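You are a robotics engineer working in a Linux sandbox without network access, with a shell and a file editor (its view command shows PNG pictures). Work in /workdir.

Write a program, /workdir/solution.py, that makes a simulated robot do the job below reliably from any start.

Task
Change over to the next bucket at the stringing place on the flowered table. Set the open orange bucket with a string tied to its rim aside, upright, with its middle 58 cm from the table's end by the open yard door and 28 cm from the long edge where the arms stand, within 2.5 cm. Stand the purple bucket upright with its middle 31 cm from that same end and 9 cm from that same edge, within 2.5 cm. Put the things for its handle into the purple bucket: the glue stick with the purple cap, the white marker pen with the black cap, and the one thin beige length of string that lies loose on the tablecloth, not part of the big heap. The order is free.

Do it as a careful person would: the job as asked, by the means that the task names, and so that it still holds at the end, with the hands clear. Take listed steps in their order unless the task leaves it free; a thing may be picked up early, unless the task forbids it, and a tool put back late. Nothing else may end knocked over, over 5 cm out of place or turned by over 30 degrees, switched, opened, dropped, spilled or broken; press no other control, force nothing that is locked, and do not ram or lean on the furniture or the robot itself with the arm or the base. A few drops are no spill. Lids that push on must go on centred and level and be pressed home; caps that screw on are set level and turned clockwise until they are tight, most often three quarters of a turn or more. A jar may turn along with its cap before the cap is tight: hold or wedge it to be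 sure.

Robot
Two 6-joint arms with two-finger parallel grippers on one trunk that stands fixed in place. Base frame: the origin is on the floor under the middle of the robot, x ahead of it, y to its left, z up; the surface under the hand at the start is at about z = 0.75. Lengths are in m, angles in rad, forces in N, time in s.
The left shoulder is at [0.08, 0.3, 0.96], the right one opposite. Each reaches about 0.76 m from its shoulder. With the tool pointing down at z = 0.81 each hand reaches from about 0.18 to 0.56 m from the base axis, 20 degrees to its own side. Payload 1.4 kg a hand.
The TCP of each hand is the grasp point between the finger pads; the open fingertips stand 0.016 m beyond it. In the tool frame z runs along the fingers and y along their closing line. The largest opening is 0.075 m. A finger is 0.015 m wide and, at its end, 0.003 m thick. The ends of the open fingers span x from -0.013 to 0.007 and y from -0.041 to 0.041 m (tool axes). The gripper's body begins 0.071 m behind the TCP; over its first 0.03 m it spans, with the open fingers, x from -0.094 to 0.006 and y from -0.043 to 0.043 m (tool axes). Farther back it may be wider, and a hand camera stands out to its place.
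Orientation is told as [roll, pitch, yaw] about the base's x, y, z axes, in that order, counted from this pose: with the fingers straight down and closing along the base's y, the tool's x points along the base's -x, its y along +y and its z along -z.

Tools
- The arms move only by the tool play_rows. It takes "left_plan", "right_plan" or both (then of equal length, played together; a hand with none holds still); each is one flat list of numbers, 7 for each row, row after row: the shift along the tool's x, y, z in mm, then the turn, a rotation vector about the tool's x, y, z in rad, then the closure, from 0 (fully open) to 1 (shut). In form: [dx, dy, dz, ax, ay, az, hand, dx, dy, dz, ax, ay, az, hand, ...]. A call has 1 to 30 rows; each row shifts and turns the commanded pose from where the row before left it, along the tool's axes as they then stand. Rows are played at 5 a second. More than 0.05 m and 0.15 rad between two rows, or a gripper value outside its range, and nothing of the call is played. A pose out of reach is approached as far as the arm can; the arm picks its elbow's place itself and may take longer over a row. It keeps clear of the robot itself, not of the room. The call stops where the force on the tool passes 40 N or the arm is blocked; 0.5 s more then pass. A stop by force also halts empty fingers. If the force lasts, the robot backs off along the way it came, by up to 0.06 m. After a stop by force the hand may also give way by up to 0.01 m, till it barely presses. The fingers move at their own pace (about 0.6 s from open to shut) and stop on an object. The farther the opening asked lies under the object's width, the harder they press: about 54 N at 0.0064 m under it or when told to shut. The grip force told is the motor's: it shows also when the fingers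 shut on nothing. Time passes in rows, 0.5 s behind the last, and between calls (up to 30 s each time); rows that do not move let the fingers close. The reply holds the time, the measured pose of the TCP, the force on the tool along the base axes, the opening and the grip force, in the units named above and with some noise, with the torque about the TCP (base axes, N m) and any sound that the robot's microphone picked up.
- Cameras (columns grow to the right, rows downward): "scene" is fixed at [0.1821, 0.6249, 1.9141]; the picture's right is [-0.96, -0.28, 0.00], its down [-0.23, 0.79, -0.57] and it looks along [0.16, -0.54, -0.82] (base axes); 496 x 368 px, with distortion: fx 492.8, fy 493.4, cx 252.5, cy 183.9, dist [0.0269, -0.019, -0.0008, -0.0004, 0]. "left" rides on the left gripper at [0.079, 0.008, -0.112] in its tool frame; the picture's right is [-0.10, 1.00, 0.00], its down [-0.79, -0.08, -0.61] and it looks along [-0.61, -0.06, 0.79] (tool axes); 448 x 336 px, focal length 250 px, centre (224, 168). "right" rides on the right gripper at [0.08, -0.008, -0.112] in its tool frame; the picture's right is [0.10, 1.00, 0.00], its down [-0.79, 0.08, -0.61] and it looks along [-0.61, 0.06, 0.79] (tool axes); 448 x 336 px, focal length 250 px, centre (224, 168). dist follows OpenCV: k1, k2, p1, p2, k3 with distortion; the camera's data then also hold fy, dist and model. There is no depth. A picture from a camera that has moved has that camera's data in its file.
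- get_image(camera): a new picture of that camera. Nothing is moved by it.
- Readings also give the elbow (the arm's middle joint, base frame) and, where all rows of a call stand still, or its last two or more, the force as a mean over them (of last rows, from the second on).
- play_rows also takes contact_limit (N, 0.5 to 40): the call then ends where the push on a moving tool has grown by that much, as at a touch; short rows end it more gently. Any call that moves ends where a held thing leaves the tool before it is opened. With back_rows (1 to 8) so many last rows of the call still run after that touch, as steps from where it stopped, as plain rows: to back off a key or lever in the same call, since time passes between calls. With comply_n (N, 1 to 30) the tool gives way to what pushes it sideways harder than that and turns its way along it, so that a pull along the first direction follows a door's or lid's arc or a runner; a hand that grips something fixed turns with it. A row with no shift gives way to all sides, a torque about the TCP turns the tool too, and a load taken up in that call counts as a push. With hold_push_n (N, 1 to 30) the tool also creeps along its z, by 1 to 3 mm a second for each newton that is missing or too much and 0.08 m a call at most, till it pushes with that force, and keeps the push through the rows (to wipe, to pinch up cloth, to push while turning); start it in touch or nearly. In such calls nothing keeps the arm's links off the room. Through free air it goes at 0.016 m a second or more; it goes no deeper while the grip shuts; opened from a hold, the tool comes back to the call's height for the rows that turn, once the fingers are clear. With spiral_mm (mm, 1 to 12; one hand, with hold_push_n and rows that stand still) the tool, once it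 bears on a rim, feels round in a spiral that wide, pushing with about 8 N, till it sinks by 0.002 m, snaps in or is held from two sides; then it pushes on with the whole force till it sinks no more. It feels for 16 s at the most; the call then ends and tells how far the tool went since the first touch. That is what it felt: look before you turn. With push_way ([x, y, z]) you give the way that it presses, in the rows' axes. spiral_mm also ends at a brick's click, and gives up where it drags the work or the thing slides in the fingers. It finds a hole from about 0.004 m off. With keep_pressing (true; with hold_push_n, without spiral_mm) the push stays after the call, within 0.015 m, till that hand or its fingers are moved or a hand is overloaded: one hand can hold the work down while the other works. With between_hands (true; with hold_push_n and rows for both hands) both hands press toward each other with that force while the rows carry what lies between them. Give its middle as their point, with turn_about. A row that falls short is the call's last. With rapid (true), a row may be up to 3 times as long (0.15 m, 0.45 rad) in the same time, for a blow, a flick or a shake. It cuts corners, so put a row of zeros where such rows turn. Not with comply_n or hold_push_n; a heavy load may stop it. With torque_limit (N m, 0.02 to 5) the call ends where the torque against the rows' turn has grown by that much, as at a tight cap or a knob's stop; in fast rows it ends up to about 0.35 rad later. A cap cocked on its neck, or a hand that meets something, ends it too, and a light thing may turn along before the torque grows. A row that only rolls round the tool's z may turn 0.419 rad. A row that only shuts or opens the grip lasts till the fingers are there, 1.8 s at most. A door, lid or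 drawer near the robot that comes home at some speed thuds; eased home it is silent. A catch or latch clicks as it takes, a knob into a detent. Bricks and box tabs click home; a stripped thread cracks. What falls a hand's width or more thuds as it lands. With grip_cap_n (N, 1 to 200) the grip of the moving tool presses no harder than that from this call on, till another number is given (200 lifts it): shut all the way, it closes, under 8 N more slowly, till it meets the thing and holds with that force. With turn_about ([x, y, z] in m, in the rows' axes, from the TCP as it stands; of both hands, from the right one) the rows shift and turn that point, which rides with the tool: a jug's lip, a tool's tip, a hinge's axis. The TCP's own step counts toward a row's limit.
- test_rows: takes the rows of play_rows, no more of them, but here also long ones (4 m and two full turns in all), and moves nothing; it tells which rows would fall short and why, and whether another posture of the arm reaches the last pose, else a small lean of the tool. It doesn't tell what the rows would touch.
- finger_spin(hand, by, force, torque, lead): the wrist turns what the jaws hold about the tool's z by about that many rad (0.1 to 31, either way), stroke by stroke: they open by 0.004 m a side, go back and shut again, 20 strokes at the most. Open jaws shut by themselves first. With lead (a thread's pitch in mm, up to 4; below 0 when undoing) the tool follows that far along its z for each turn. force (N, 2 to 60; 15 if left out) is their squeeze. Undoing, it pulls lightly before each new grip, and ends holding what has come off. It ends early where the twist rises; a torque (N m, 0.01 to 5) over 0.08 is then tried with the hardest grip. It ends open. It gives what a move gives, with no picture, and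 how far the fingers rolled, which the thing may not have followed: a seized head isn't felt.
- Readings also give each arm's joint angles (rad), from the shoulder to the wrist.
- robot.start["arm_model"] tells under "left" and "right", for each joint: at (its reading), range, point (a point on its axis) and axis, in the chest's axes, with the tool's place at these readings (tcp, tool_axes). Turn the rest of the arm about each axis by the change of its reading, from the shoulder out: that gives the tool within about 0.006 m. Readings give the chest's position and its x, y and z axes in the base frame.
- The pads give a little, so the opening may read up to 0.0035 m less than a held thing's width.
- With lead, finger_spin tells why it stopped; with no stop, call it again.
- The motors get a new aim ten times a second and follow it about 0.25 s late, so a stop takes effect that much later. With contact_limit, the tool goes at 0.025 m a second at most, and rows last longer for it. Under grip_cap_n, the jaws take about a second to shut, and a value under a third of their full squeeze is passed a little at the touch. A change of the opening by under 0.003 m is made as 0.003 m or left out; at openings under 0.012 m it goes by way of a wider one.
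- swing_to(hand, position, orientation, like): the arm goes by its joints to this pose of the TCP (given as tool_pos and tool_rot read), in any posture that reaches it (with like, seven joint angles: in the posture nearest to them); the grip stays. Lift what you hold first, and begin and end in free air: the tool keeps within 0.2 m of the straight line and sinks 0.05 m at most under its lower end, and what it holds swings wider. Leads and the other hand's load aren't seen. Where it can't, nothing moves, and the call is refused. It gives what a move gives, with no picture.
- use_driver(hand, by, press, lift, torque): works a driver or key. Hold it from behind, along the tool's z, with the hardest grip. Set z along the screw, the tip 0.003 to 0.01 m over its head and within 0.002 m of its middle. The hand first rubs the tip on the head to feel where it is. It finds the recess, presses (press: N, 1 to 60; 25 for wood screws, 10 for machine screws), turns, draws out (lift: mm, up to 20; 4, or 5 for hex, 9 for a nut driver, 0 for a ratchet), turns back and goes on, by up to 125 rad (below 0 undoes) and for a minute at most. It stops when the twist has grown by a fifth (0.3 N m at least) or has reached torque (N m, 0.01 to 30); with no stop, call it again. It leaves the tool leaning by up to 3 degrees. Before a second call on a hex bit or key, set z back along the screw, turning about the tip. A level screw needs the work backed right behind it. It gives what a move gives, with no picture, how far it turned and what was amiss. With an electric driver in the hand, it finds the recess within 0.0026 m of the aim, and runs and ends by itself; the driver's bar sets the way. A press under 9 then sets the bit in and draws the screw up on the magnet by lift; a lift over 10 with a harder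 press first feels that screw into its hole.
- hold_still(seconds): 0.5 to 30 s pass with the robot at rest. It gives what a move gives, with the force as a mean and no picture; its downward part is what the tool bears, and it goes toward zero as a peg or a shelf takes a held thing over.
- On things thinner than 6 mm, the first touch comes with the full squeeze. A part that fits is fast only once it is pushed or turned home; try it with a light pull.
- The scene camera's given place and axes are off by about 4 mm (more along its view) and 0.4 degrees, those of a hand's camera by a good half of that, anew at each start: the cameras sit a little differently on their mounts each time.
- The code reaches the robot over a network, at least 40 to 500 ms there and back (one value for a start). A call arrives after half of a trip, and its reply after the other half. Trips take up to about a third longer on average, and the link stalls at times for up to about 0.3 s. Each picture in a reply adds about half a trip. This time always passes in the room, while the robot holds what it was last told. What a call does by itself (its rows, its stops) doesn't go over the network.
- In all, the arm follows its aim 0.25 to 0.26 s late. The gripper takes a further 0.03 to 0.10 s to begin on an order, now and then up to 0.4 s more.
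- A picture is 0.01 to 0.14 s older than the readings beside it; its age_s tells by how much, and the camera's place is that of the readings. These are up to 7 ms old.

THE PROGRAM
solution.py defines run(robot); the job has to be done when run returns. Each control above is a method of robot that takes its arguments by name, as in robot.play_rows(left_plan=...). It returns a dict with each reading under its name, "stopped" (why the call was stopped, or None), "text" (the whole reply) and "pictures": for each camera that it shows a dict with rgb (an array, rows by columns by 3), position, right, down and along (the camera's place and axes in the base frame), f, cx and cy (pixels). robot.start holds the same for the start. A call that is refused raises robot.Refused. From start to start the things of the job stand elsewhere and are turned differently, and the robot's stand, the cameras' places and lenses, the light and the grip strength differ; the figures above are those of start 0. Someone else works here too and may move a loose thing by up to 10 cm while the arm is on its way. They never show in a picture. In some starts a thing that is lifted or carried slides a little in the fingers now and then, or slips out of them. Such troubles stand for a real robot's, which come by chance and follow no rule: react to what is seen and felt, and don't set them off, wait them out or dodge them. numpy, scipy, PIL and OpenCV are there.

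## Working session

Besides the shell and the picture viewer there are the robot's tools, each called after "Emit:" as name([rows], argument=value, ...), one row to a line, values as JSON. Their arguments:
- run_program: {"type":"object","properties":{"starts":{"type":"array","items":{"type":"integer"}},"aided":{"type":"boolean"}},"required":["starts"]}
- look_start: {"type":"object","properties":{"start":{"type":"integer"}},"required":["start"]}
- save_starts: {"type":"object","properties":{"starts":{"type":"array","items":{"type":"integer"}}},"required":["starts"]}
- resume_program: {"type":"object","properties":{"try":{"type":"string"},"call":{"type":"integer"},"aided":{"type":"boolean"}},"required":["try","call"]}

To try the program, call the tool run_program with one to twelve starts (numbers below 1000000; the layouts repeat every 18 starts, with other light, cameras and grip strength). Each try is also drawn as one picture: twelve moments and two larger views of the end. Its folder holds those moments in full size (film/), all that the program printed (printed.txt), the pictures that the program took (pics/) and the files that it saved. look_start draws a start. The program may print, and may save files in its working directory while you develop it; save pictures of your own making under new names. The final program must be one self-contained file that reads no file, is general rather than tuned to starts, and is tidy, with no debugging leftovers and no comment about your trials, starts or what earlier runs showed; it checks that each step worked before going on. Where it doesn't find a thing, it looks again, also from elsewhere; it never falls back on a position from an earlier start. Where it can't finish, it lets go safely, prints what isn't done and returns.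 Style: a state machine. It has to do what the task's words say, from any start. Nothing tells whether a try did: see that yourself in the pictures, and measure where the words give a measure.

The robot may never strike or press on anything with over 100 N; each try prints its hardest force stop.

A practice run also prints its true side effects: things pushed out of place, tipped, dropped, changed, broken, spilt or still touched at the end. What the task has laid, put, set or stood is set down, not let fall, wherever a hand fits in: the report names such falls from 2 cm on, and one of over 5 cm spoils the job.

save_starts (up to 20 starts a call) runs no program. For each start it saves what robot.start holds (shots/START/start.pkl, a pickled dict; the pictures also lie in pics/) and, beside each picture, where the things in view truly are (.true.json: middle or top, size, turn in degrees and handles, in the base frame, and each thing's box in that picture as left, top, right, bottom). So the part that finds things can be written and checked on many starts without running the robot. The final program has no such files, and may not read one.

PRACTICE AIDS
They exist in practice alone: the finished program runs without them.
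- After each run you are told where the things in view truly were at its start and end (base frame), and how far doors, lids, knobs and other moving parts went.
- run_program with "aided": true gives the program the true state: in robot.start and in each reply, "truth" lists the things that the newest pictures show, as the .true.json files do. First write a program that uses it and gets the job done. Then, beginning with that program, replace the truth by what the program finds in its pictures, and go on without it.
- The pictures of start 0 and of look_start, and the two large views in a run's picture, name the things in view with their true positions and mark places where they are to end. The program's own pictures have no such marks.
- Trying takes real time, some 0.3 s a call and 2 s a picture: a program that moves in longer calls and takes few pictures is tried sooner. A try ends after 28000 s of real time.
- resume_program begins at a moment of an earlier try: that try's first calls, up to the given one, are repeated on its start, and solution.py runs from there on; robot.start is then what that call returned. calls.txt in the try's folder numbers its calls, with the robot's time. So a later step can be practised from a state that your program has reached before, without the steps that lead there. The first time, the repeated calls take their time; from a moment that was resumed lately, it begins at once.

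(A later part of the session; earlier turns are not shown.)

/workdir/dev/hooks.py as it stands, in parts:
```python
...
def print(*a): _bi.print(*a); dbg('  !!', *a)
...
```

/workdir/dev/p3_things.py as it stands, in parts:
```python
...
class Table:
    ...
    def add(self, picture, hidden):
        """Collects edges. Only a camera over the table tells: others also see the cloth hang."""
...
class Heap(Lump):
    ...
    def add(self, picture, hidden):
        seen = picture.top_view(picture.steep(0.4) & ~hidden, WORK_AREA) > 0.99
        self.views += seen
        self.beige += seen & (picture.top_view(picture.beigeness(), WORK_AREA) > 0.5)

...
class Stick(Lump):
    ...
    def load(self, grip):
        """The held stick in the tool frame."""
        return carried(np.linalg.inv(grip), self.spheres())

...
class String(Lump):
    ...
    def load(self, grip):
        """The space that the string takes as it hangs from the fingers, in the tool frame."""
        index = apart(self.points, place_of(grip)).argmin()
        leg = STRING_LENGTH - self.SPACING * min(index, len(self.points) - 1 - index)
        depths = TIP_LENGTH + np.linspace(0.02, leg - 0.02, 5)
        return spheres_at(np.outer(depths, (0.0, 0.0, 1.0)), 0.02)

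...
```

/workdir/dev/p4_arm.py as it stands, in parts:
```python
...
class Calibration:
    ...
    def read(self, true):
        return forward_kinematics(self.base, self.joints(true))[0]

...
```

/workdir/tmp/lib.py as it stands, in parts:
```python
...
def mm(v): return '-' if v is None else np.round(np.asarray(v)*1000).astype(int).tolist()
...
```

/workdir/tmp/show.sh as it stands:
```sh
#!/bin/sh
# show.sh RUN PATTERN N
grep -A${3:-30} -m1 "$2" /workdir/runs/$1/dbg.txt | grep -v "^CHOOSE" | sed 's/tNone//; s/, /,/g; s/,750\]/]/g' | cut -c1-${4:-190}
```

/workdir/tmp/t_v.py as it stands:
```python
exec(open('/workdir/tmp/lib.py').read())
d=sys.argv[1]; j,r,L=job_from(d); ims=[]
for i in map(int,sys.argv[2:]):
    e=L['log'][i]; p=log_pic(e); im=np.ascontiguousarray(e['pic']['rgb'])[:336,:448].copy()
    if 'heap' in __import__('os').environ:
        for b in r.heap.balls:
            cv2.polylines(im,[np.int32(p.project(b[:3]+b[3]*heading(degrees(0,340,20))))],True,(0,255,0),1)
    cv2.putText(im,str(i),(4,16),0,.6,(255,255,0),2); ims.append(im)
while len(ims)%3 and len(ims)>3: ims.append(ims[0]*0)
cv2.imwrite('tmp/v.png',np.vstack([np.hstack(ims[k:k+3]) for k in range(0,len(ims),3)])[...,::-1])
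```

```bash
cd /workdir && sh tmp/show.sh 011_start7 SURVEY 60 200
```

```text
SURVEY  t 0.0
  pic 0 scene O[365,-90,826]t0 P[540,-50,825]t0 G[307,-308,798]t0 M[320,-230,759]t0 S[337,221,751]
   sees |  pic 1 right O[365,-90,826]t0 P[540,-50,825]t0 G[307,-308,798]t0 M[320,-230,759]t0 S[337,221,751]
   at [378,-332,999] [67.4,-0.8,-1.2] err [0,-1,5] [-1.3,-0.4,3.1] ('new',[0,-1,5],3.4)
   sees |  pic 2 right O[365,-90,826]t0 P[540,-50,825]t0 G[307,-308,798]t0 M[320,-230,759]t0 S[337,221,751]
   at [391,-131,996] [-69.9,0.8,0.0] err [-2,1,3] [-1.6,-0.8,3.1] ('new',[2,2,0],0.6)
   sees o|  pic 3 left O[365,-90,826]t0 P[540,-50,825]t0 G[307,-308,798]t0 M[320,-230,759]t0 S[337,221,751]
   at [430,219,997] [25.0,3.5,-2.5] err [0,0,0] [-0.0,-0.0,-0.0] NOREG
  pic 4 left O[365,-90,826]t0 P[540,-50,825]t0 G[307,-308,798]t0 M[320,-230,759]t0 S[337,221,751]
   at [369,211,994] [84.4,-0.1,0.6] err [-1,1,1] [-0.1,0.3,-0.2] ('new',[-1,1,1],0.3)
   sees |  pic 5 left O[365,-90,826]t0 P[540,-50,825]t0 G[307,-308,798]t0 M[320,-230,759]t0 S[337,221,751]
   at [399,203,998] [-74.1,0.4,0.1] err [-2,2,1] [-0.3,0.1,-0.1] ('new',[0,0,1],0.4)
   sees |  pic 6 right O[365,-90,826]t0 P[540,-50,825]t0 G[307,-308,798]t0 M[320,-230,759]t0 S[337,221,751]
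   at [416,-99,995] [29.7,8.5,-0.1] err [0,1,3] [-1.9,-1.5,2.9] ('new',[-1,1,-2],0.2)
   sees o|  pic 7 left O[365,-90,826]t0 P[540,-50,825]t0 G[307,-308,798]t0 M[320,-230,759]t0 S[337,221,751]
   at [438,302,999] [60.2,2.7,-3.9] err [-3,3,3] [-0.1,-0.3,0.0] ('new',[-2,1,1],0.3)
   sees |  pic 8 left O[365,-90,826]t0 P[540,-50,825]t0 G[307,-308,798]t0 M[320,-230,759]t0 S[337,221,751]
   at [340,152,995] [59.9,-0.5,0.6] err [-3,4,2] [-0.3,-0.0,0.0] ('new',[0,1,0],0.2)
   sees |  pic 9 left O[365,-90,826]t0 P[540,-50,825]t0 G[307,-308,798]t0 M[320,-230,759]t0 S[337,221,751]
   at [399,419,996] [90.3,0.1,-0.1] err [-4,4,2] [-0.2,-0.3,0.0] NOREG
   sees |  pic 10 scene O[365,-90,826]t0 P[540,-50,825]t0 G[307,-308,798]t0 M[320,-230,759]t0 S[337,221,751]
   sees o|  pic 11 left O[365,-90,826]t0 P[540,-50,825]t0 G[307,-308,798]t0 M[320,-230,759]t0 S[337,221,751]
   at [331,108,956] [75.0,-14.7,-0.4] err [-3,4,3] [-0.3,-0.1,-0.0] ('new',[0,1,0],0.1)
   sees |  pic 12 right O[365,-90,826]t0 P[540,-50,825]t0 G[307,-308,798]t0 M[320,-230,759]t0 S[337,221,751]
   at [359,-93,948] [149.2,4.6,0.0] err [2,5,4] [-1.2,-1.6,3.3] ('new',[0,-1,0],0.1)
   sees |  pic 13 right O[365,-90,826]t0 P[540,-50,825]t0 G[307,-308,798]t0 M[320,-230,759]t0 S[337,221,751]
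   at [356,-121,967] [60.1,34.2,-0.2] err [2,2,2] [-2.3,-2.4,1.7] NOREG
   sees o|  pic 14 right O[365,-90,826]t0 P[540,-50,825]t0 G[307,-308,798]t0 M[320,-230,759]t0 S[337,221,751]
   at [472,-220,958] [89.8,24.6,-0.4] err [0,2,2] [-2.0,-1.8,2.8] NOREG
   sees o|  pic 15 left O[365,-90,826]t0 P[540,-50,825]t0 G[307,-308,798]t0 M[320,-230,759]t0 S[337,221,751]
   at [343,267,915] [59.7,-14.4,-1.0] err [-1,6,3] [-0.4,-0.5,0.0] ('new',[2,2,1],0.4)
   sees |  pic 16 left O[365,-90,826]t0 P[540,-50,825]t0 G[307,-308,798]t0 M[320,-230,759]t0 S[337,221,751]
   at [428,272,950] [-44.1,5.1,-0.2] err [-2,5,2] [-0.7,-0.3,-0.1] ('new',[0,0,0],0.2)
   sees |  pic 17 right O[365,-90,826]t0 P[540,-50,825]t0 G[307,-308,798]t0 M[320,-230,759]t0 S[337,221,751]
   at [324,-266,913] [-59.9,-13.9,0.4] err [-5,0,0] [-1.6,-0.9,3.3] ('new',[1,-1,0],0.3)
   sees |  pic 18 right O[365,-90,826]t0 P[610,29,825]t0 G[307,-308,798]t0 M[320,-230,759]t0 S[337,221,751]
   at [566,-41,916] [59.6,36.4,-1.0] err [2,1,3] [-2.2,-2.7,1.5] NOREG
   sees |  pic 19 right O[365,-90,826]t0 P[610,29,825]t0 G[307,-308,798]t0 M[320,-230,759]t0 S[337,221,751]
   at [472,-226,907] [119.7,-4.2,0.2] err [0,5,4] [-1.6,-0.8,3.2] ('new',[-1,2,-2],0.2)
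   sees |  pic 20 right O[365,-90,826]t0 P[610,29,825]t0 G[307,-308,798]t0 M[320,-230,759]t0 S[337,221,751]
   at [557,-129,893] [30.3,24.6,-0.8] err [-1,1,2] [-2.5,-1.4,2.1] ('new',[0,-2,0],0.2)
   sees |  pic 21 left O[365,-90,826]t0 P[610,29,825]t0 G[307,-308,798]t0 M[320,-230,759]t0 S[337,221,751]
   at [538,320,922] [-44.0,24.7,-0.3] err [-1,6,3] [-0.6,-0.4,-0.1] ('new',[0,0,0],0.1)
   sees |  pic 22 right O[365,-90,826]t0 P[610,29,825]t0 G[307,-308,798]t0 M[320,-230,759]t0 S[337,221,751]
   at [539,-243,894] [-0.0,24.9,0.2] err [-2,1,2] [-2.7,-0.5,2.2] ('new',[0,1,0],0.2)
   sees |  pic 23 right O[365,-90,826]t0 P[610,29,825]t0 G[307,-308,798]t0 M[320,-230,759]t0 S[337,221,751]
   at [343,-378,907] [44.7,-14.4,0.2] err [1,1,3] [-1.1,0.1,3.4] ('new',[2,0,0],0.2)
   sees |  pic 24 right O[365,-90,826]t0 P[610,29,825]t0 G[307,-308,798]t0 M[320,-230,759]t0 S[337,221,751]
   at [470,-368,913] [89.3,-14.5,-0.1] err [1,3,4] [-1.5,0.2,3.1] ('new',[-1,-1,0],0.1)
   sees |  pic 25 right O[365,-90,826]t0 P[610,29,825]t0 G[307,-308,798]t0 M[320,-230,759]t0 S[337,221,751]
   at [545,-421,894] [15.3,24.6,-0.5] err [-2,2,0] [-2.7,-0.1,2.4] ('new',[0,2,-1],0.3)
   sees |  pic 26 right O[365,-90,826]t0 P[610,29,825]t0 G[307,-308,798]t0 M[320,-230,759]t0 S[337,221,751]
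   at [342,-541,906] [44.5,-14.7,0.3] err [-1,1,3] [-1.1,1.0,3.3] NOREG
   sees |  pic 27 right O[365,-90,826]t0 P[610,29,825]t0 G[307,-308,798]t0 M[320,-230,759]t0 S[337,221,751]
   at [478,-531,914] [74.2,-14.6,-0.7] err [0,4,3] [-1.5,1.0,3.1] NOREG
   sees |  pic 28 right O[365,-90,826]t0 P[610,29,825]t0 G[307,-308,798]t0 M[320,-230,759]t0 S[337,221,751]
   at [547,-519,895] [-29.7,24.9,-0.3] err [-4,2,1] [-2.5,1.0,2.3] NOREG
   sees |   corner [245,345] 0.0 stacks [[507,136]] heap 50
    O[365,-91] P- S- M- G- cpu 32.1
  !! SURVEY: the purple bucket is not seen standing on the table
RECOVER  t 217.4
```

View /workdir/runs/011_start7/film.png

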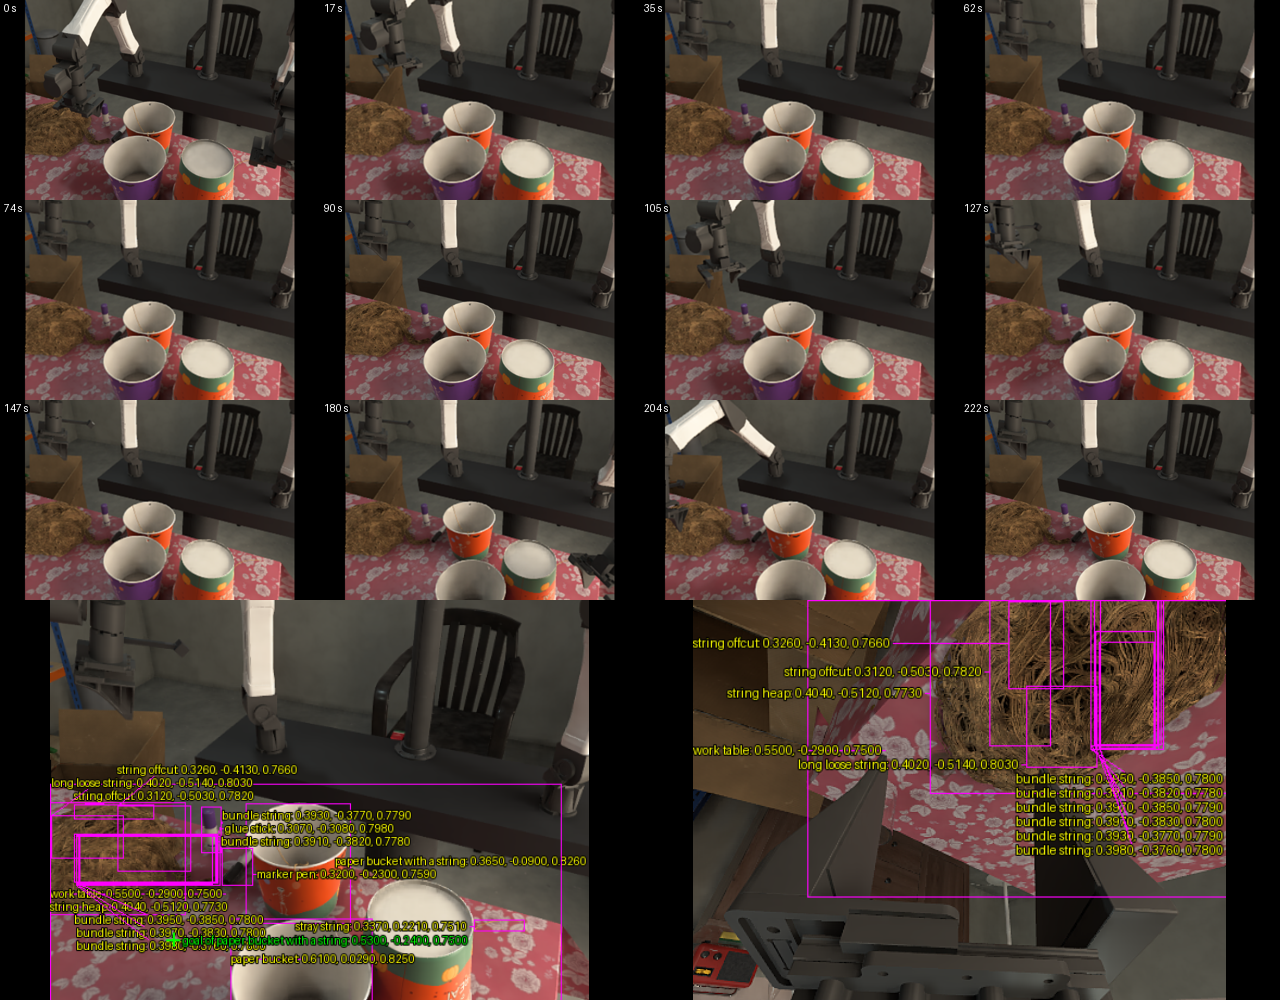

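```bash
cd /workdir && python tmp/t_v.py runs/011_start7 0 1 2 3 6 13 && cat tmp/t_fb.py
```

```text
exec(open('/workdir/tmp/lib.py').read())
L=pickle.load(open(sys.argv[1]+'/log.pkl','rb')); r=Room()
print('stacks',mm(L['stacks']))
for i,e in enumerate(L['log'][:int(sys.argv[2])]):
    p=Picture(e['pic'],e['cast']); p.camera=e['camera']; p.valid=np.unpackbits(e['valid'])[:p.valid.size].reshape(p.valid.shape)>0
    print(i,e['cam'],[(mm(c[:2]),round(float(unit(at_height(c,RIM_Z)-p.eye)[2]),2),[round(float(b.moved_to(c).wall_share(p,b.colour(p))),2) for b in r.buckets]) for c in p.circles(BUCKET_RIM,RIM_Z)],'S',[mm(c[:2]) for c in p.circles(BUCKET_FOOT,TABLE_Z+STACK_HEIGHT)])
```

View /workdir/tmp/v.png

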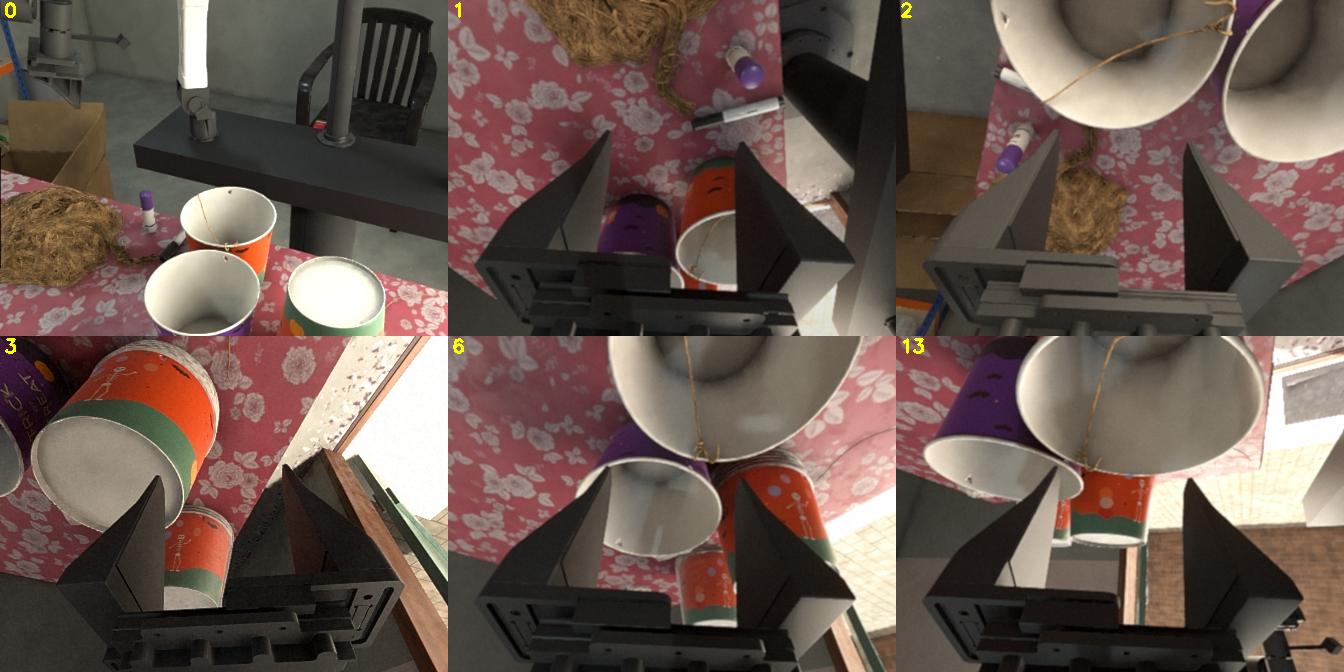

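```bash
cd /workdir && python tmp/t_fb.py runs/011_start7 15; sh tmp/show.sh 011_start1 SURVEY 150 170
```

```text
stacks [[507, 136, 750]]
0 scene [([364, -86], -0.62, [0.26, 0.0]), ([541, -46], -0.72, [0.0, 0.74])] S [[507, 136], [160, 343]]
1 right [] S [[306, -223]]
2 right [([364, -88], -0.99, [0.0, 0.0]), ([539, -47], -0.74, [0.0, 0.14])] S [[362, -91], [498, -56]]
3 left [([548, 128], -0.7, [0.15, 0.0]), ([391, 413], -0.69, [0.0, 0.0])] S [[507, 134], [358, 366]]
4 left [([544, 124], -0.75, [0.05, 0.0]), ([364, 362], -0.68, [0.0, 0.0])] S [[506, 133], [367, 311]]
5 left [([522, 139], -0.73, [0.64, 0.0])] S [[501, 136], [319, 128]]
6 right [([538, -47], -0.65, [0.0, 0.46]), ([363, -87], -0.94, [0.0, 0.0])] S [[365, -103], [489, -71]]
7 left [([387, 447], -0.71, [0.0, 0.0])] S [[382, 398], [708, 249]]
8 left [([785, 282], -0.37, [0.01, 0.0]), ([552, 161], -0.62, [0.37, 0.0])] S [[696, 238], [496, 145], [309, 260]]
9 left [] S []
10 scene [([364, -86], -0.62, [0.26, 0.0]), ([541, -46], -0.72, [0.01, 0.74])] S [[507, 136], [159, 342]]
11 left [] S []
12 right [] S []
13 right [([538, -51], -0.35, [0.0, 0.41]), ([365, -87], -0.57, [0.0, 0.0])] S [[462, -115], [313, -31], [336, -141]]
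14 right [([539, -50], -0.4, [0.01, 0.74]), ([365, -91], -0.42, [0.84, 0.0])] S [[401, -166], [524, -139]]
SURVEY  t 0.0
  pic 0 scene O[295,10,826]t0 P[490,50,825]t0 G[263,-231,798]t0 M[270,-130,759]t0 S[287,321,751]
   sees op|  pic 1 right O[295,10,826]t0 P[490,50,825]t0 G[263,-231,798]t0 M[270,-130,759]t0 S[287,321,751]
   at [374,-335,999] [62.4,2.9,-4.2] err [-5,-3,4] [0.8,-4.7,-2.1] ('new',[-5,-3,4],5.2)
   sees o|  pic 2 right O[295,10,826]t0 P[490,50,825]t0 G[263,-231,798]t0 M[270,-130,759]t0 S[287,321,751]
   at [390,-133,995] [-70.3,-0.4,3.7] err [-3,1,6] [2.0,-4.0,-2.2] ('new',[1,-1,0],0.3)
   sees |  pic 3 left O[295,10,826]t0 P[490,50,825]t0 G[263,-231,798]t0 M[270,-130,759]t0 S[287,321,751]
   at [428,220,996] [24.9,3.8,-2.7] err [0,0,0] [-0.0,-0.0,0.0] NOREG
  pic 4 left O[295,10,826]t0 P[490,50,825]t0 G[263,-231,798]t0 M[270,-130,759]t0 S[287,321,751]
   at [363,213,998] [83.0,0.5,2.3] err [-9,2,5] [0.7,1.6,-1.8] ('new',[-9,2,5],2.5)
   sees |  pic 5 left O[295,10,826]t0 P[490,50,825]t0 G[263,-231,798]t0 M[270,-130,759]t0 S[287,321,751]
   at [399,200,996] [-74.7,-0.5,0.5] err [-4,1,5] [1.8,1.1,-2.0] ('new',[1,-3,-1],0.8)
   sees op|  pic 6 right O[295,10,826]t0 P[490,50,825]t0 G[263,-231,798]t0 M[270,-130,759]t0 S[287,321,751]
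   at [420,-100,996] [29.7,11.9,-0.1] err [-8,4,4] [2.8,-3.4,-2.1] ('new',[-1,1,-1],0.1)
   sees po|  pic 7 left O[295,10,826]t0 P[490,50,825]t0 G[263,-231,798]t0 M[270,-130,759]t0 S[287,321,751]
   at [439,301,996] [60.0,2.4,-3.9] err [-9,-1,2] [1.2,2.0,-1.9] ('new',[0,1,-1],0.2)
   sees |   corner [190,440] 0.2 stacks [[454,240]] heap 49
    O[290,8] P[484,47] S[270,302] M[266,-133,759] G[256,-234,798] cpu 16.6
REACH_BUCKET orange bucket t 78.7
  pic 8 right O[295,10,826]t0 P[490,50,825]t0 G[263,-231,798]t0 M[270,-130,759]t0 S[287,321,751]
   at [235,-53,949] [-36.9,0.4,11.4] err [-8,8,7] [3.5,-2.5,-2.2] ('new',[-1,0,0],0.1)
   sees op|    O[290,8] P[486,45] S[270,302] M[266,-133,759] G[256,-234,798] cpu 4.8
   plan 0.09 right ([234,-52,887],[-36.7,0.0,11.0]) ([478,-199,887],[-77.6,-0.0,11.0])
GRIP_BUCKET orange bucket t 94.0
   feel -4 at [234,-52,883] 41/2.1 31/1.7 19/1.6 8/1.5 4/2.4 -1/0.9 -4/2.3
   gap 0.0034
CARRY_BUCKET orange bucket t 106.5
   gap 0.0034
SET_BUCKET_DOWN orange bucket t 113.6
   feel -4 at [479,-199,883] 18/2.3 7/1.5 4/1.4 1/0.9 -3/2.4 -4/5.7
  pic 9 right O[564,-189,826]t0 P[490,50,825]t0 G[263,-231,798]t0 M[270,-130,759]t0 S[287,321,751]
   at [478,-200,938] [-77.9,-0.1,9.9] err [-2,-3,6] [1.3,-4.1,-2.2] ('new',[0,-1,0],0.0)
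   sees o|    O[560,-190] P[486,45] S[270,302] M[266,-133,759] G[256,-234,798] cpu 0.7
REACH_BUCKET purple bucket t 123.4
  pic 10 right O[564,-189,826]t0 P[490,50,825]t0 G[263,-231,798]t0 M[270,-130,759]t0 S[287,321,751]
   at [418,-1,949] [-51.4,-0.0,11.2] err [-7,5,6] [3.0,-3.1,-2.2] ('new',[-1,0,-1],0.1)
   sees p|    O[560,-190] P[485,48] S[270,302] M[266,-133,759] G[256,-234,798] cpu 1.7
   plan 0.13 right ([416,3,887],[-50.7,-0.0,11.0]) ([236,62,887],[-27.1,-0.0,11.0])
GRIP_BUCKET purple bucket t 127.1
   feel -3 at [417,6,884] 41/0.7 31/1.5 20/2.5 8/0.8 4/2.0 0/1.6 -3/2.0
   gap 0.003
CARRY_BUCKET purple bucket t 140.4
   gap 0.003
SET_BUCKET_DOWN purple bucket t 145.6
   feel 2 at [234,62,889] 16/2.1 10/1.6 6/1.4 2/3.5 2/5.7
  pic 11 right O[564,-189,826]t0 P[286,132,825]t0 G[263,-231,798]t0 M[270,-130,759]t0 S[287,321,751]
   at [235,63,938] [-27.0,-0.3,10.2] err [-13,11,5] [3.9,-1.7,-2.2] ('new',[-1,1,-1],0.1)
   sees p|    O[560,-190] P[280,131] S[270,302] M[266,-133,759] G[256,-234,798] cpu 0.7
FIND_ITEM loose string t 154.5
  pic 12 left O[564,-189,826]t0 P[286,132,825]t0 G[263,-231,798]t0 M[270,-130,759]t0 S[287,321,751]
   at [285,331,913] [74.8,-14.1,-0.5] err [-10,-3,3] [0.2,1.6,-2.1] ('new',[1,1,-1],0.1)
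   sees |    O[560,-190] P[280,131] S[267,304] M[266,-133,759] G[256,-234,798] cpu 0.9
REACH_ITEM loose string t 163.0
  pic 13 left O[564,-189,826]t0 P[286,132,825]t0 G[263,-231,798]t0 M[270,-130,759]t0 S[287,321,751]
   at [258,308,867] [-69.4,19.8,-0.2] err [-8,-1,2] [1.2,1.3,-1.7] ('new',[0,0,0],0.1)
   sees |    O[560,-190] P[280,131] S[267,304] M[266,-133,759] G[256,-234,798] cpu 1.2
   plan 1.99 left ([259,308,766],[-69.7,20.0,-0.0])
GRIP_ITEM loose string t 177.7
   feel 4 at [264,308,770] 25/-2.1 17/1.5 7/3.8 4/4.6 4/10.9
  pic 14 left O[564,-189,826]t0 P[286,132,825]t0 G[263,-231,798]t0 M[270,-130,759]t0 S[282,320,751]
   at [255,307,893] [-69.6,20.1,-0.8] err [-8,-1,1] [1.1,1.3,-1.7] ('new',[-1,0,0],0.1)
   sees |   gap 0.0
CARRY_ITEM loose string t 190.3
  pic 15 left O[564,-189,826]t0 P[286,132,825]t0 G[263,-231,798]t0 M[270,-130,759]t0 S[282,320,751]
   at [277,129,1056] [-96.6,-3.7,10.6] err [-1,1,4] [2.6,0.1,-1.9] ('new',[1,-2,1],0.3)
   sees po|   plan 0.27 left ([279,129,1054],[-96.7,-3.9,10.4]) ([286,179,796],[-97.9,-10.0,0.0])
   gap 0.0
STOW_ITEM loose string t 199.5
   feel -9 at [286,179,787] 25/2.0 14/1.7 8/1.3 3/1.9 -1/3.1 -5/1.6 -9/2.1
CHECK_ITEM loose string t 217.0
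  pic 16 left O[564,-189,826]t0 P[286,132,825]t0 G[263,-231,798]t0 M[270,-130,759]t0 S[282,320,751]
   at [274,144,955] [-104.7,-5.6,-0.5] err [-2,1,4] [2.2,0.4,-2.1] NOREG
   sees p|  pic 17 left O[564,-189,826]t0 P[286,132,825]t0 G[263,-231,798]t0 M[270,-130,759]t0 S[282,320,751]
   at [274,117,958] [44.5,-4.7,0.4] err [-8,2,1] [2.0,0.7,-2.2] ('new',[-1,0,0],0.2)
   sees p|  pic 18 left O[564,-189,826]t0 P[286,132,825]t0 G[263,-231,798]t0 M[270,-130,759]t0 S[282,320,751]
   at [294,146,1002] [-149.3,-4.6,-0.5] err [-4,-1,2] [2.4,0.3,-2.1] ('new',[0,-1,-1],0.1)
   sees p|  !! CHECK_ITEM: the loose string is not seen in the bucket
RECOVER loose string t 243.7
  pic 19 scene O[564,-189,826]t0 P[286,132,825]t0 G[263,-231,798]t0 M[270,-130,759]t0 S[282,320,751]
   sees op|    O[562,-190] P[281,129] S- M[266,-133,759] G[256,-234,798] cpu 0.8
FIND_ITEM loose string t 258.2
  pic 20 left O[564,-189,826]t0 P[286,132,825]t0 G[263,-231,798]t0 M[270,-130,759]t0 S[282,320,751]
   at [289,135,952] [30.0,-4.4,-0.2] err [-7,2,1] [2.0,0.7,-2.1] ('new',[1,1,0],0.2)
   sees p|    O[562,-190] P[278,129] S[225,347] M[266,-133,759] G[256,-234,798] cpu 1.3
REACH_ITEM loose string t 262.4
  pic 21 left O[564,-189,826]t0 P[286,132,825]t0 G[263,-231,798]t0 M[270,-130,759]t0 S[282,320,751]
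   at [224,344,869] [-61.4,-9.5,0.2] err [-6,-2,5] [1.5,1.8,-2.2] ('new',[0,-2,0],0.1)
   sees |    O[562,-190] P[278,129] S[225,347] M[266,-133,759] G[256,-234,798] cpu 1.2
   plan 0.75 left ([225,347,766],[-61.6,-10.0,0.0])
GRIP_ITEM loose string t 275.4
   feel 3 at [225,346,769] 25/3.5 13/1.2 7/2.0 4/2.0 3/8.3
  pic 22 left O[564,-189,826]t0 P[286,132,825]t0 G[263,-231,798]t0 M[270,-130,759]t0 S[259,355,820]
   at [222,347,895] [-61.5,-10.4,-0.2] err [-6,-2,5] [1.4,1.8,-2.3] ('new',[1,0,0],0.1)
   sees |   gap 0.0
CARRY_ITEM loose string t 285.8
  pic 23 left O[564,-189,826]t0 P[286,132,825]t0 G[263,-231,798]t0 M[270,-130,759]t0 S[306,133,1027]
   at [277,130,1106] [-96.4,2.0,20.7] err [-1,0,3] [3.0,-0.3,-1.6] ('new',[0,1,0],0.2)
   sees po|   plan 0.27 left ([279,128,1104],[-96.7,2.4,20.6]) ([286,178,796],[-98.0,-10.0,0.0])
   gap 0.0
STOW_ITEM loose string t 295.4
   feel -8 at [287,177,788] 25/1.7 14/3.2 7/2.0 4/1.5 0/1.1 -5/2.4 -8/3.1
CHECK_ITEM loose string t 313.6
  pic 24 left O[564,-189,826]t0 P[286,132,825]t0 G[263,-231,798]t0 M[270,-130,759]t0 S[303,164,760]
   at [273,141,957] [-104.7,-5.5,-0.5] err [-1,0,4] [2.3,0.2,-2.3] NOREG
   sees p|CHOOSE loose string t 316.5
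FIND_ITEM marker pen t 316.5
  pic 25 left O[564,-189,826]t0 P[286,132,825]t0 G[263,-231,798]t0 M[270,-130,759]t0 S[303,164,760]
   at [239,-122,921] [-179.3,-14.2,-0.1] err [1,0,0] [2.9,-1.0,-2.0] ('new',[0,2,-2],0.4)
   sees |    O[558,-189] P[279,128] S- M[264,-133,759] G[256,-234,798] cpu 2.1
REACH_ITEM marker pen t 322.0
  pic 26 right O[564,-189,826]t0 P[286,132,825]t0 G[263,-231,798]t0 M[270,-130,759]t0 S[303,164,760]
   at [284,-135,864] [0.0,-24.4,-0.2] err [-7,3,-8] [1.2,-3.8,-2.3] ('new',[1,0,-1],0.1)
   sees |    O[558,-189] P[279,128] S- M[264,-133,759] G[256,-234,798] cpu 1.4
   plan 2.49 right ([280,-133,766],[0.0,-25.0,0.0])
GRIP_ITEM marker pen t 346.9
   feel 2 at [280,-133,768] 24/1.1 12/3.1 6/1.9 2/2.5 2/3.0
   gap 0.0186
CARRY_ITEM marker pen t 355.9
  pic 27 right O[564,-189,826]t0 P[286,132,825]t0 G[263,-231,798]t0 M[287,134,983]t53 S[303,164,760]
   at [283,127,1004] [0.1,28.5,7.6] err [-18,11,4] [4.9,-1.2,-1.7] ('new',[-2,0,-1],0.4)
   sees po|   plan 1.16 right ([284,127,1004],[-0.7,28.9,7.9]) ([302,128,830],[2.9,25.0,0.0])
   gap 0.0186
STOW_ITEM marker pen t 366.4
   feel 4 at [302,129,835] 23/0.7 13/1.3 8/1.9 4/2.8 4/3.4
CHECK_ITEM marker pen t 380.7
  pic 28 left O[564,-189,826]t0 P[286,132,825]t0 G[263,-231,798]t0 M[287,131,779]t12 S[300,166,760]
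   at [305,143,960] [45.0,-14.2,-1.5] err [-7,2,1] [1.6,0.7,-2.2] ('new',[1,1,1],0.5)
   sees p|CHOOSE marker pen t 390.5
FIND_ITEM glue stick t 390.5
  pic 29 right O[564,-189,826]t0 P[286,132,825]t0 G[263,-231,798]t0 M[287,131,779]t12 S[300,166,760]
   at [245,-262,961] [-105.1,-14.9,0.5] err [-2,-12,6] [-0.3,-3.8,-2.1] ('new',[1,-2,3],0.3)
   sees |    O[553,-188] P[278,129] S- M- G[257,-236,798] cpu 1.3
REACH_ITEM glue stick t 400.3
  pic 30 right O[564,-189,826]t0 P[286,132,825]t0 G[263,-231,798]t0 M[287,131,779]t12 S[300,166,760]
   at [259,-235,894] [-75.2,14.7,0.5] err [-2,0,3] [1.8,-4.6,-2.1] ('new',[-1,0,0],0.1)
   sees |    O[553,-188] P[278,129] S- M- G[257,-236,798] cpu 2.1
   plan 0.16 right ([257,-236,833],[-75.0,15.0,0.0])
  !! REACH_ITEM: the glue stick is not where it was seen
RECOVER glue stick t 406.5
  pic 31 scene O[564,-189,826]t0 P[286,132,825]t0 G[263,-231,798]t0 M[287,131,779]t12 S[300,166,760]
   sees op|    O[562,-190] P[281,130] S- M- G[257,-236,798] cpu 0.6
FIND_ITEM glue stick t 415.0
  pic 32 right O[564,-189,826]t0 P[286,132,825]t0 G[263,-231,798]t0 M[287,131,779]t12 S[300,166,760]
   at [246,-262,961] [-104.7,-14.9,0.7] err [-3,-12,6] [-0.4,-4.0,-2.1] ('new',[0,0,1],0.2)
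   sees |    O[562,-190] P[281,130] S- M- G[258,-237,798] cpu 1.6
REACH_ITEM glue stick t 420.9
```

```bash
cd /workdir && python - <<'E'
import pickle,glob
for n in list(range(18)):
    s=pickle.load(open(f'shots/{n}/start.pkl','rb')); print(n,[round(v,2) for v in s['pictures']['scene']['position']],end='; ')
E
python tmp/t_v.py runs/011_start1 13 14 21 22 29 30; sh tmp/show.sh 011_start4 "FIND_ITEM loose" 90 170
```

```text
0 [np.float64(0.18), np.float64(0.62), np.float64(1.91)]; 1 [np.float64(0.89), np.float64(0.26), np.float64(1.55)]; 2 [np.float64(1.1), np.float64(0.26), np.float64(1.89)]; 3 [np.float64(1.1), np.float64(0.41), np.float64(1.78)]; 4 [np.float64(1.16), np.float64(0.23), np.float64(1.89)]; 5 [np.float64(1.13), np.float64(0.46), np.float64(1.73)]; 6 [np.float64(1.16), np.float64(0.44), np.float64(1.75)]; 7 [np.float64(0.99), np.float64(0.22), np.float64(1.44)]; 8 [np.float64(1.07), np.float64(0.13), np.float64(1.91)]; 9 [np.float64(0.74), np.float64(0.3), np.float64(1.64)]; 10 [np.float64(-0.08), np.float64(-0.36), np.float64(1.64)]; 11 [np.float64(0.91), np.float64(0.04), np.float64(1.63)]; 12 [np.float64(0.98), np.float64(0.28), np.float64(1.42)]; 13 [np.float64(0.87), np.float64(0.36), np.float64(1.56)]; 14 [np.float64(0.82), np.float64(-0.27), np.float64(1.63)]; 15 [np.float64(0.89), np.float64(0.23), np.float64(1.56)]; 16 [np.float64(1.02), np.float64(0.17), np.float64(1.46)]; 17 [np.float64(1.66), np.float64(0.21), np.float64(1.91)]; FIND_ITEM loose string t 127.1
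  pic 9 left O[579,-141,826]t0 P[392,129,825]t0 G[379,-171,798]t0 M[370,-130,759]t0 S[387,321,751]
   at [412,324,914] [90.0,-15.0,-0.3] err [2,-3,2] [-0.5,1.4,1.9] ('new',[3,0,1],0.2)
   sees |    O[576,-145] P[389,125] S[391,296] M[368,-133,759] G[378,-173,798] cpu 0.9
REACH_ITEM loose string t 131.9
  pic 10 left O[579,-141,826]t0 P[392,129,825]t0 G[379,-171,798]t0 M[370,-130,759]t0 S[387,321,751]
   at [391,296,863] [-12.2,19.4,-0.4] err [-1,-4,0] [-0.9,1.1,1.9] ('new',[-1,0,-1],0.1)
   sees |    O[576,-145] P[389,125] S[391,296] M[368,-133,759] G[378,-173,798] cpu 1.4
   plan 0.66 left ([391,296,766],[-12.9,20.0,-0.0])
GRIP_ITEM loose string t 144.0
   feel 2 at [393,296,768] 24/1.3 12/1.7 8/2.7 4/2.2 2/5.4 2/8.7
  pic 11 left O[579,-141,826]t0 P[392,129,825]t0 G[379,-171,798]t0 M[370,-130,759]t0 S[386,322,751]
   at [388,297,890] [-12.9,19.3,0.1] err [-2,-4,0] [-0.9,1.1,1.8] ('new',[0,-1,0],0.1)
   sees |   gap 0.0
CARRY_ITEM loose string t 154.7
  pic 12 left O[579,-141,826]t0 P[392,129,825]t0 G[379,-171,798]t0 M[370,-130,759]t0 S[386,322,751]
   at [387,127,1064] [-86.0,0.9,17.0] err [-4,2,-1] [-0.2,1.0,1.9] ('new',[-1,1,0],0.1)
   sees po|   plan 0.27 left ([391,127,1064],[-86.2,0.3,17.2]) ([389,177,796],[-87.6,-10.0,0.0])
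   gap 0.0
STOW_ITEM loose string t 164.3
   feel -9 at [390,176,787] 25/1.3 14/1.8 7/1.8 3/1.8 -1/1.4 -5/1.8 -9/2.4
CHECK_ITEM loose string t 181.2
  pic 13 left O[579,-141,826]t0 P[392,129,825]t0 G[379,-171,798]t0 M[370,-130,759]t0 S[386,322,751]
   at [368,115,952] [-134.6,-14.5,-0.6] err [-3,3,-1] [0.2,0.6,2.0] ('new',[0,0,-1],0.1)
   sees p|  pic 14 left O[579,-141,826]t0 P[392,129,825]t0 G[379,-171,798]t0 M[370,-130,759]t0 S[386,322,751]
   at [395,116,958] [74.6,-4.8,0.1] err [-1,-1,0] [0.2,1.3,2.0] NOREG
   sees p|  pic 15 left O[579,-141,826]t0 P[392,129,825]t0 G[379,-171,798]t0 M[370,-130,759]t0 S[386,322,751]
   at [383,126,921] [-74.3,-4.8,0.1] err [-4,1,0] [0.4,0.9,2.1] NOREG
   sees p|  !! CHECK_ITEM: the loose string is not seen in the bucket
RECOVER loose string t 208.5
  pic 16 scene O[579,-141,826]t0 P[392,129,825]t0 G[379,-171,798]t0 M[370,-130,759]t0 S[386,322,751]
   sees po|    O[578,-144] P[393,126] S- M[368,-133,759] G[378,-173,798] cpu 0.4
FIND_ITEM loose string t 218.7
  pic 17 left O[579,-141,826]t0 P[392,129,825]t0 G[379,-171,798]t0 M[370,-130,759]t0 S[386,322,751]
   at [388,152,951] [90.1,-14.6,0.2] err [-1,-1,-1] [-0.1,1.7,2.0] NOREG
   sees p|  pic 18 left O[579,-141,826]t0 P[392,129,825]t0 G[379,-171,798]t0 M[370,-130,759]t0 S[386,322,751]
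   at [381,139,952] [-119.4,-4.5,-0.1] err [-3,1,-1] [0.3,0.9,2.1] ('new',[0,-1,0],0.1)
   sees p|  pic 19 scene O[579,-141,826]t0 P[392,129,825]t0 G[379,-171,798]t0 M[370,-130,759]t0 S[386,322,751]
   sees po|  pic 20 left O[579,-141,826]t0 P[392,129,825]t0 G[379,-171,798]t0 M[370,-130,759]t0 S[386,322,751]
   at [370,345,912] [74.9,-14.4,-0.3] err [3,-2,2] [-0.5,1.1,2.1] ('new',[2,2,1],0.4)
   sees |    O[578,-144] P[393,126] S[379,302] M[368,-133,759] G[378,-173,798] cpu 3.0
REACH_ITEM loose string t 250.4
  pic 21 left O[579,-141,826]t0 P[392,129,825]t0 G[379,-171,798]t0 M[370,-130,759]t0 S[386,322,751]
   at [377,302,864] [-19.7,9.4,-0.5] err [-1,-3,0] [-0.8,0.9,2.1] ('new',[-1,-1,0],0.1)
   sees |    O[578,-144] P[393,126] S[379,302] M[368,-133,759] G[378,-173,798] cpu 1.3
   plan 0.48 left ([379,302,766],[-20.6,10.0,0.0])
GRIP_ITEM loose string t 261.9
   feel 1 at [379,303,767] 24/1.8 13/2.7 8/1.6 4/2.7 1/4.4 1/6.5
  pic 22 left O[579,-141,826]t0 P[392,129,825]t0 G[379,-171,798]t0 M[370,-130,759]t0 S[371,308,829]
   at [375,303,890] [-20.7,9.1,-0.4] err [-2,-4,0] [-0.8,0.9,2.1] ('new',[0,0,0],0.0)
   sees |   gap 0.0
CARRY_ITEM loose string t 272.6
  pic 23 left O[579,-141,826]t0 P[392,129,825]t0 G[379,-171,798]t0 M[370,-130,759]t0 S[395,138,983]
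   at [391,129,1045] [-85.4,-1.5,13.3] err [-4,2,-1] [-0.3,0.9,2.0] ('new',[0,1,0],0.2)
   sees po|   plan 0.27 left ([391,127,1045],[-86.2,-1.8,13.8]) ([389,177,796],[-87.7,-10.0,-0.0])
   gap 0.0
STOW_ITEM loose string t 282.2
   feel -7 at [390,175,789] 25/1.9 12/2.5 9/1.0 4/2.4 0/1.3 -3/1.3 -7/2.5
CHECK_ITEM loose string t 298.7
  pic 24 left O[579,-141,826]t0 P[392,129,825]t0 G[379,-171,798]t0 M[370,-130,759]t0 S[372,157,759]
   at [368,116,954] [-134.5,-14.5,-0.6] err [-3,4,-2] [0.0,0.6,2.1] ('new',[0,0,-1],0.1)
   sees p|CHOOSE loose string t 302.6
FIND_ITEM marker pen t 302.6
  pic 25 right O[579,-141,826]t0 P[392,129,825]t0 G[379,-171,798]t0 M[370,-130,759]t0 S[372,157,759]
   at [374,-165,919] [-59.6,-14.4,0.1] err [-3,-4,2] [0.7,-2.3,2.6] ('new',[1,0,0],0.0)
   sees |    O[575,-142] P[391,126] S- M[367,-134,759] G[378,-173,798] cpu 2.1
REACH_ITEM marker pen t 319.8
  pic 26 left O[579,-141,826]t0 P[392,129,825]t0 G[379,-171,798]t0 M[370,-130,759]t0 S[372,157,759]
   at [320,-133,870] [-179.4,-24.3,0.8] err [1,7,-4] [0.2,0.9,1.9] ('new',[2,2,-2],0.3)
   sees |    O[575,-142] P[391,126] S- M[368,-133,759] G[378,-173,798] cpu 1.1
   plan 2.22 left ([318,-133,766],[179.4,-25.0,0.0])
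GRIP_ITEM marker pen t 344.0
   feel 5 at [319,-133,771] 24/2.5 12/1.8 8/2.0 5/4.0 5/2.8
   gap 0.0156
CARRY_ITEM marker pen t 352.5
  pic 27 left O[579,-141,826]t0 P[392,129,825]t0 G[379,-171,798]t0 M[404,120,995]t66 S[372,157,759]
   at [389,112,1040] [-127.8,39.2,15.1] err [-3,2,-2] [0.3,2.8,1.7] ('new',[0,0,0],0.0)
   sees o|  pic 28 scene O[579,-141,826]t0 P[392,129,825]t0 G[379,-171,798]t0 M[404,120,995]t66 S[372,157,759]
   sees op|   plan 0.64 left ([389,113,1043],[-127.5,39.4,15.6]) ([380,97,869],[-117.6,40.0,0.0])
   gap 0.0156
STOW_ITEM marker pen t 367.0
   feel -1 at [381,98,868] 25/1.0 14/2.3 7/1.6 4/1.9 1/2.1 -1/4.2
CHECK_ITEM marker pen t 381.2
  pic 29 left O[579,-141,826]t0 P[391,129,825]t0 G[379,-171,798]t0 M[383,99,816]t53 S[371,155,759]
   at [370,113,955] [-135.3,-14.5,-0.3] err [-2,4,-2] [0.1,0.8,2.0] ('new',[0,-1,0],0.2)
   sees p|CHOOSE marker pen t 387.1
FIND_ITEM glue stick t 387.1
  pic 30 right O[579,-141,826]t0 P[391,129,825]t0 G[379,-171,798]t0 M[383,99,816]t53 S[371,155,759]
   at [369,-203,960] [-89.6,-14.4,0.4] err [-4,-4,4] [0.1,-2.5,2.7] ('new',[0,0,0],0.1)
   sees o|    O[575,-144] P[391,126] S- M- G[378,-176,798] cpu 1.3
```

View /workdir/tmp/v.png

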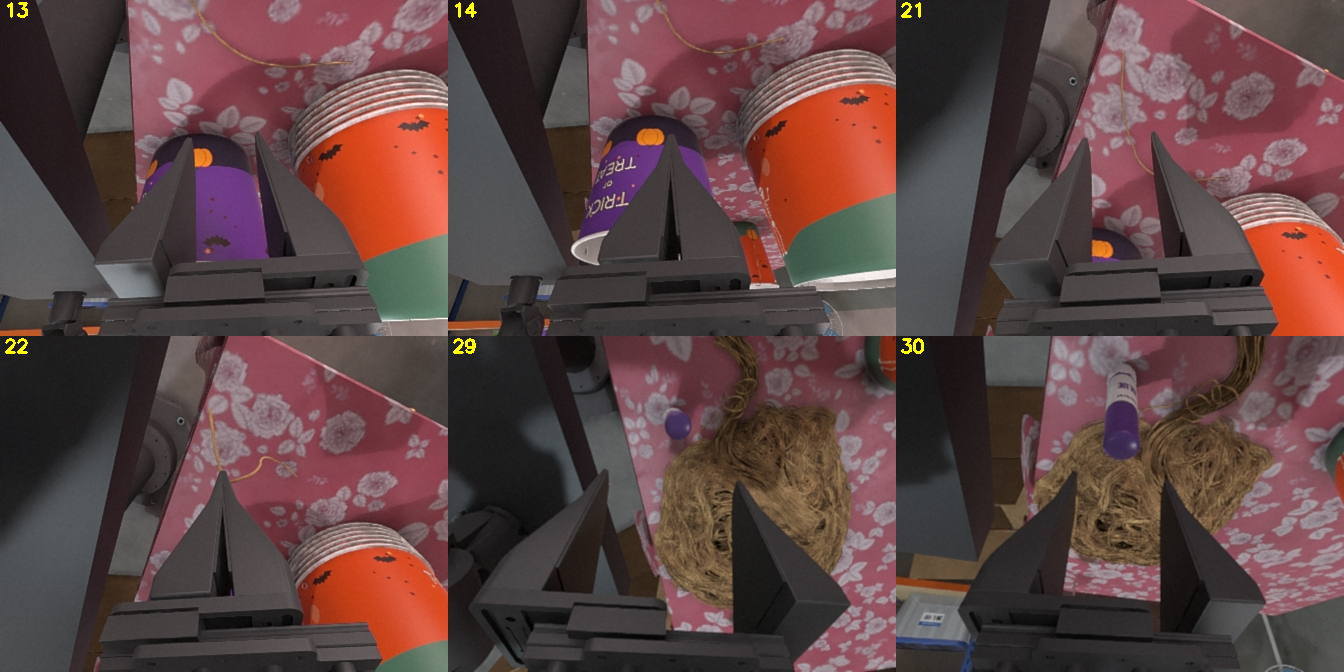

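```bash
cd /workdir && cat > tmp/t_all.py <<'E'
exec(open('/workdir/tmp/lib.py').read())
seen={}
for d in sorted(glob.glob('runs/0*/log.pkl')):
    L=pickle.load(open(d,'rb'))
    t0=[t for t in L['start'].get('truth') or [] if t['name']=='work table']
    for e in L['log']:
        for t in e.get('truth') or []:
            if t['name']=='work table': t0=[t]
    if not t0: continue
    top=np.array(t0[0].get('top') or t0[0].get('centre')); c=top+(-.3,.63,0)
    for e in L['log'][:8]+L['log'][-20:]:
        for t in e.get('truth') or []:
            p=np.array(t.get('centre') or t.get('top'))
            k=(t['name'],t.get('tilt')==180, )
            seen.setdefault(k,set()).add((tuple(mm(np.round((p-c)*(1,-1,1),2))),tuple(mm(t.get('size')))))
for k,v in seen.items():
    if k[0] in('bundle string','glue stick','marker pen','stray string','paper bucket with a string') or k==('paper bucket',False): continue
    print(k,sorted(v)[:6])
E
python tmp/t_all.py; grep -h -A3 "plan .*766\]" runs/0{08,09,10,11}*/dbg.txt | grep -A2 -B1 "GRIP_ITEM loose" | cut -c1-150 | grep -v "^--" | head -60
```

```text
   plan 0.37 left ([327, 208, 766], [-2.0, 10.0, 0.0])
GRIP_ITEM loose string t 118.4
  stop: stopped in row 7 (left hand): the force on the tool changed by as much as was asked; the commanded pose now lies on the row's line, as far alo
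   feel 1 at [327, 209, 767] F [2.4, -1.2, 0.0]
   plan 0.5 left ([323, 211, 766], [-7.3, 10.0, 0.0])
GRIP_ITEM loose string t 145.9
  stop: stopped in row 7 (left hand): the force on the tool changed by as much as was asked; the commanded pose now lies on the row's line, as far alo
   feel 1 at [322, 211, 767] F [1.1, -0.8, -0.3]
   plan 0.71 left ([314, 202, 766], [-55.2, 30.0, 0.0])
GRIP_ITEM loose string t 177.1
  stop: stopped in row 6 (left hand): the force on the tool changed by as much as was asked; the commanded pose now lies on the row's line, as far alo
   feel 3 at [314, 201, 769] F [1.4, 1.1, 1.0]
   plan 0.5 left ([316, 203, 766], [-1.7, 10.0, 0.0])
GRIP_ITEM loose string t 207.4
  stop: stopped in row 7 (left hand): the force on the tool changed by as much as was asked; the commanded pose now lies on the row's line, as far alo
   feel 3 at [314, 204, 769] F [-0.4, 1.3, 0.7]
   plan 1.9 left ([260, 306, 766], [-69.6, 20.0, 0.0])
GRIP_ITEM loose string t 186.5
  stop: stopped in row 7 (left hand): touch 5.0
  stop: stopped in row 2 (left hand): touch 9.0
   plan 0.24 left ([380, 299, 766], [-20.2, 10.0, 0.0])
GRIP_ITEM loose string t 155.1
  stop: stopped in row 8 (left hand): touch 5.0
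   feel 2 at [381, 300, 768] F [2.5, -1.0, 1.3]
   plan 1.78 left ([258, 308, 766], [-69.9, 20.0, 0.0])
GRIP_ITEM loose string t 184.9
   feel 3 at [258, 307, 769] 24/2.4 13/2.6 8/1.7 4/6.7 3/16.4
  stop: stopped in row 1 (left hand): the force on the tool passed its limit at 40 N (the readings are from after the stop) None
   plan 0.44 left ([390, 296, 766], [-13.4, 20.0, 0.0])
GRIP_ITEM loose string t 149.6
   feel 2 at [390, 295, 768] 25/1.7 13/1.7 8/1.9 3/2.5 2/8.0
  pic 11 left O[580,-139,826]t0 P[389,131,825]t0 G[379,-171,798]t0 M[370,-130,759]t0 S[394,302,826]tNone
   plan 1.99 left ([259, 308, 766], [-69.7, 20.0, -0.0])
GRIP_ITEM loose string t 177.7
   feel 4 at [264, 308, 770] 25/-2.1 17/1.5 7/3.8 4/4.6 4/10.9
  pic 14 left O[564,-189,826]t0 P[286,132,825]t0 G[263,-231,798]t0 M[270,-130,759]t0 S[282,320,751]tNone
   plan 0.75 left ([225, 347, 766], [-61.6, -10.0, 0.0])
GRIP_ITEM loose string t 275.4
   feel 3 at [225, 346, 769] 25/3.5 13/1.2 7/2.0 4/2.0 3/8.3
  pic 22 left O[564,-189,826]t0 P[286,132,825]t0 G[263,-231,798]t0 M[270,-130,759]t0 S[259,355,820]tNone
   plan 0.66 left ([391, 296, 766], [-12.9, 20.0, -0.0])
GRIP_ITEM loose string t 144.0
   feel 2 at [393, 296, 768] 24/1.3 12/1.7 8/2.7 4/2.2 2/5.4 2/8.7
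  pic 11 left O[579,-141,826]t0 P[392,129,825]t0 G[379,-171,798]t0 M[370,-130,759]t0 S[386,322,751]tNone
   plan 0.48 left ([379, 302, 766], [-20.6, 10.0, 0.0])
GRIP_ITEM loose string t 261.9
   feel 1 at [379, 303, 767] 24/1.8 13/2.7 8/1.6 4/2.7 1/4.4 1/6.5
  pic 22 left O[579,-141,826]t0 P[392,129,825]t0 G[379,-171,798]t0 M[370,-130,759]t0 S[371,308,829]tNoneTraceback (most recent call last):
  File "/workdir/tmp/t_all.py", line 5, in <module>
    t0=[t for t in L['start'].get('truth') or [] if t['name']=='work table']
                   ~^^^^^^^^^
TypeError: list indices must be integers or slices, not str
```

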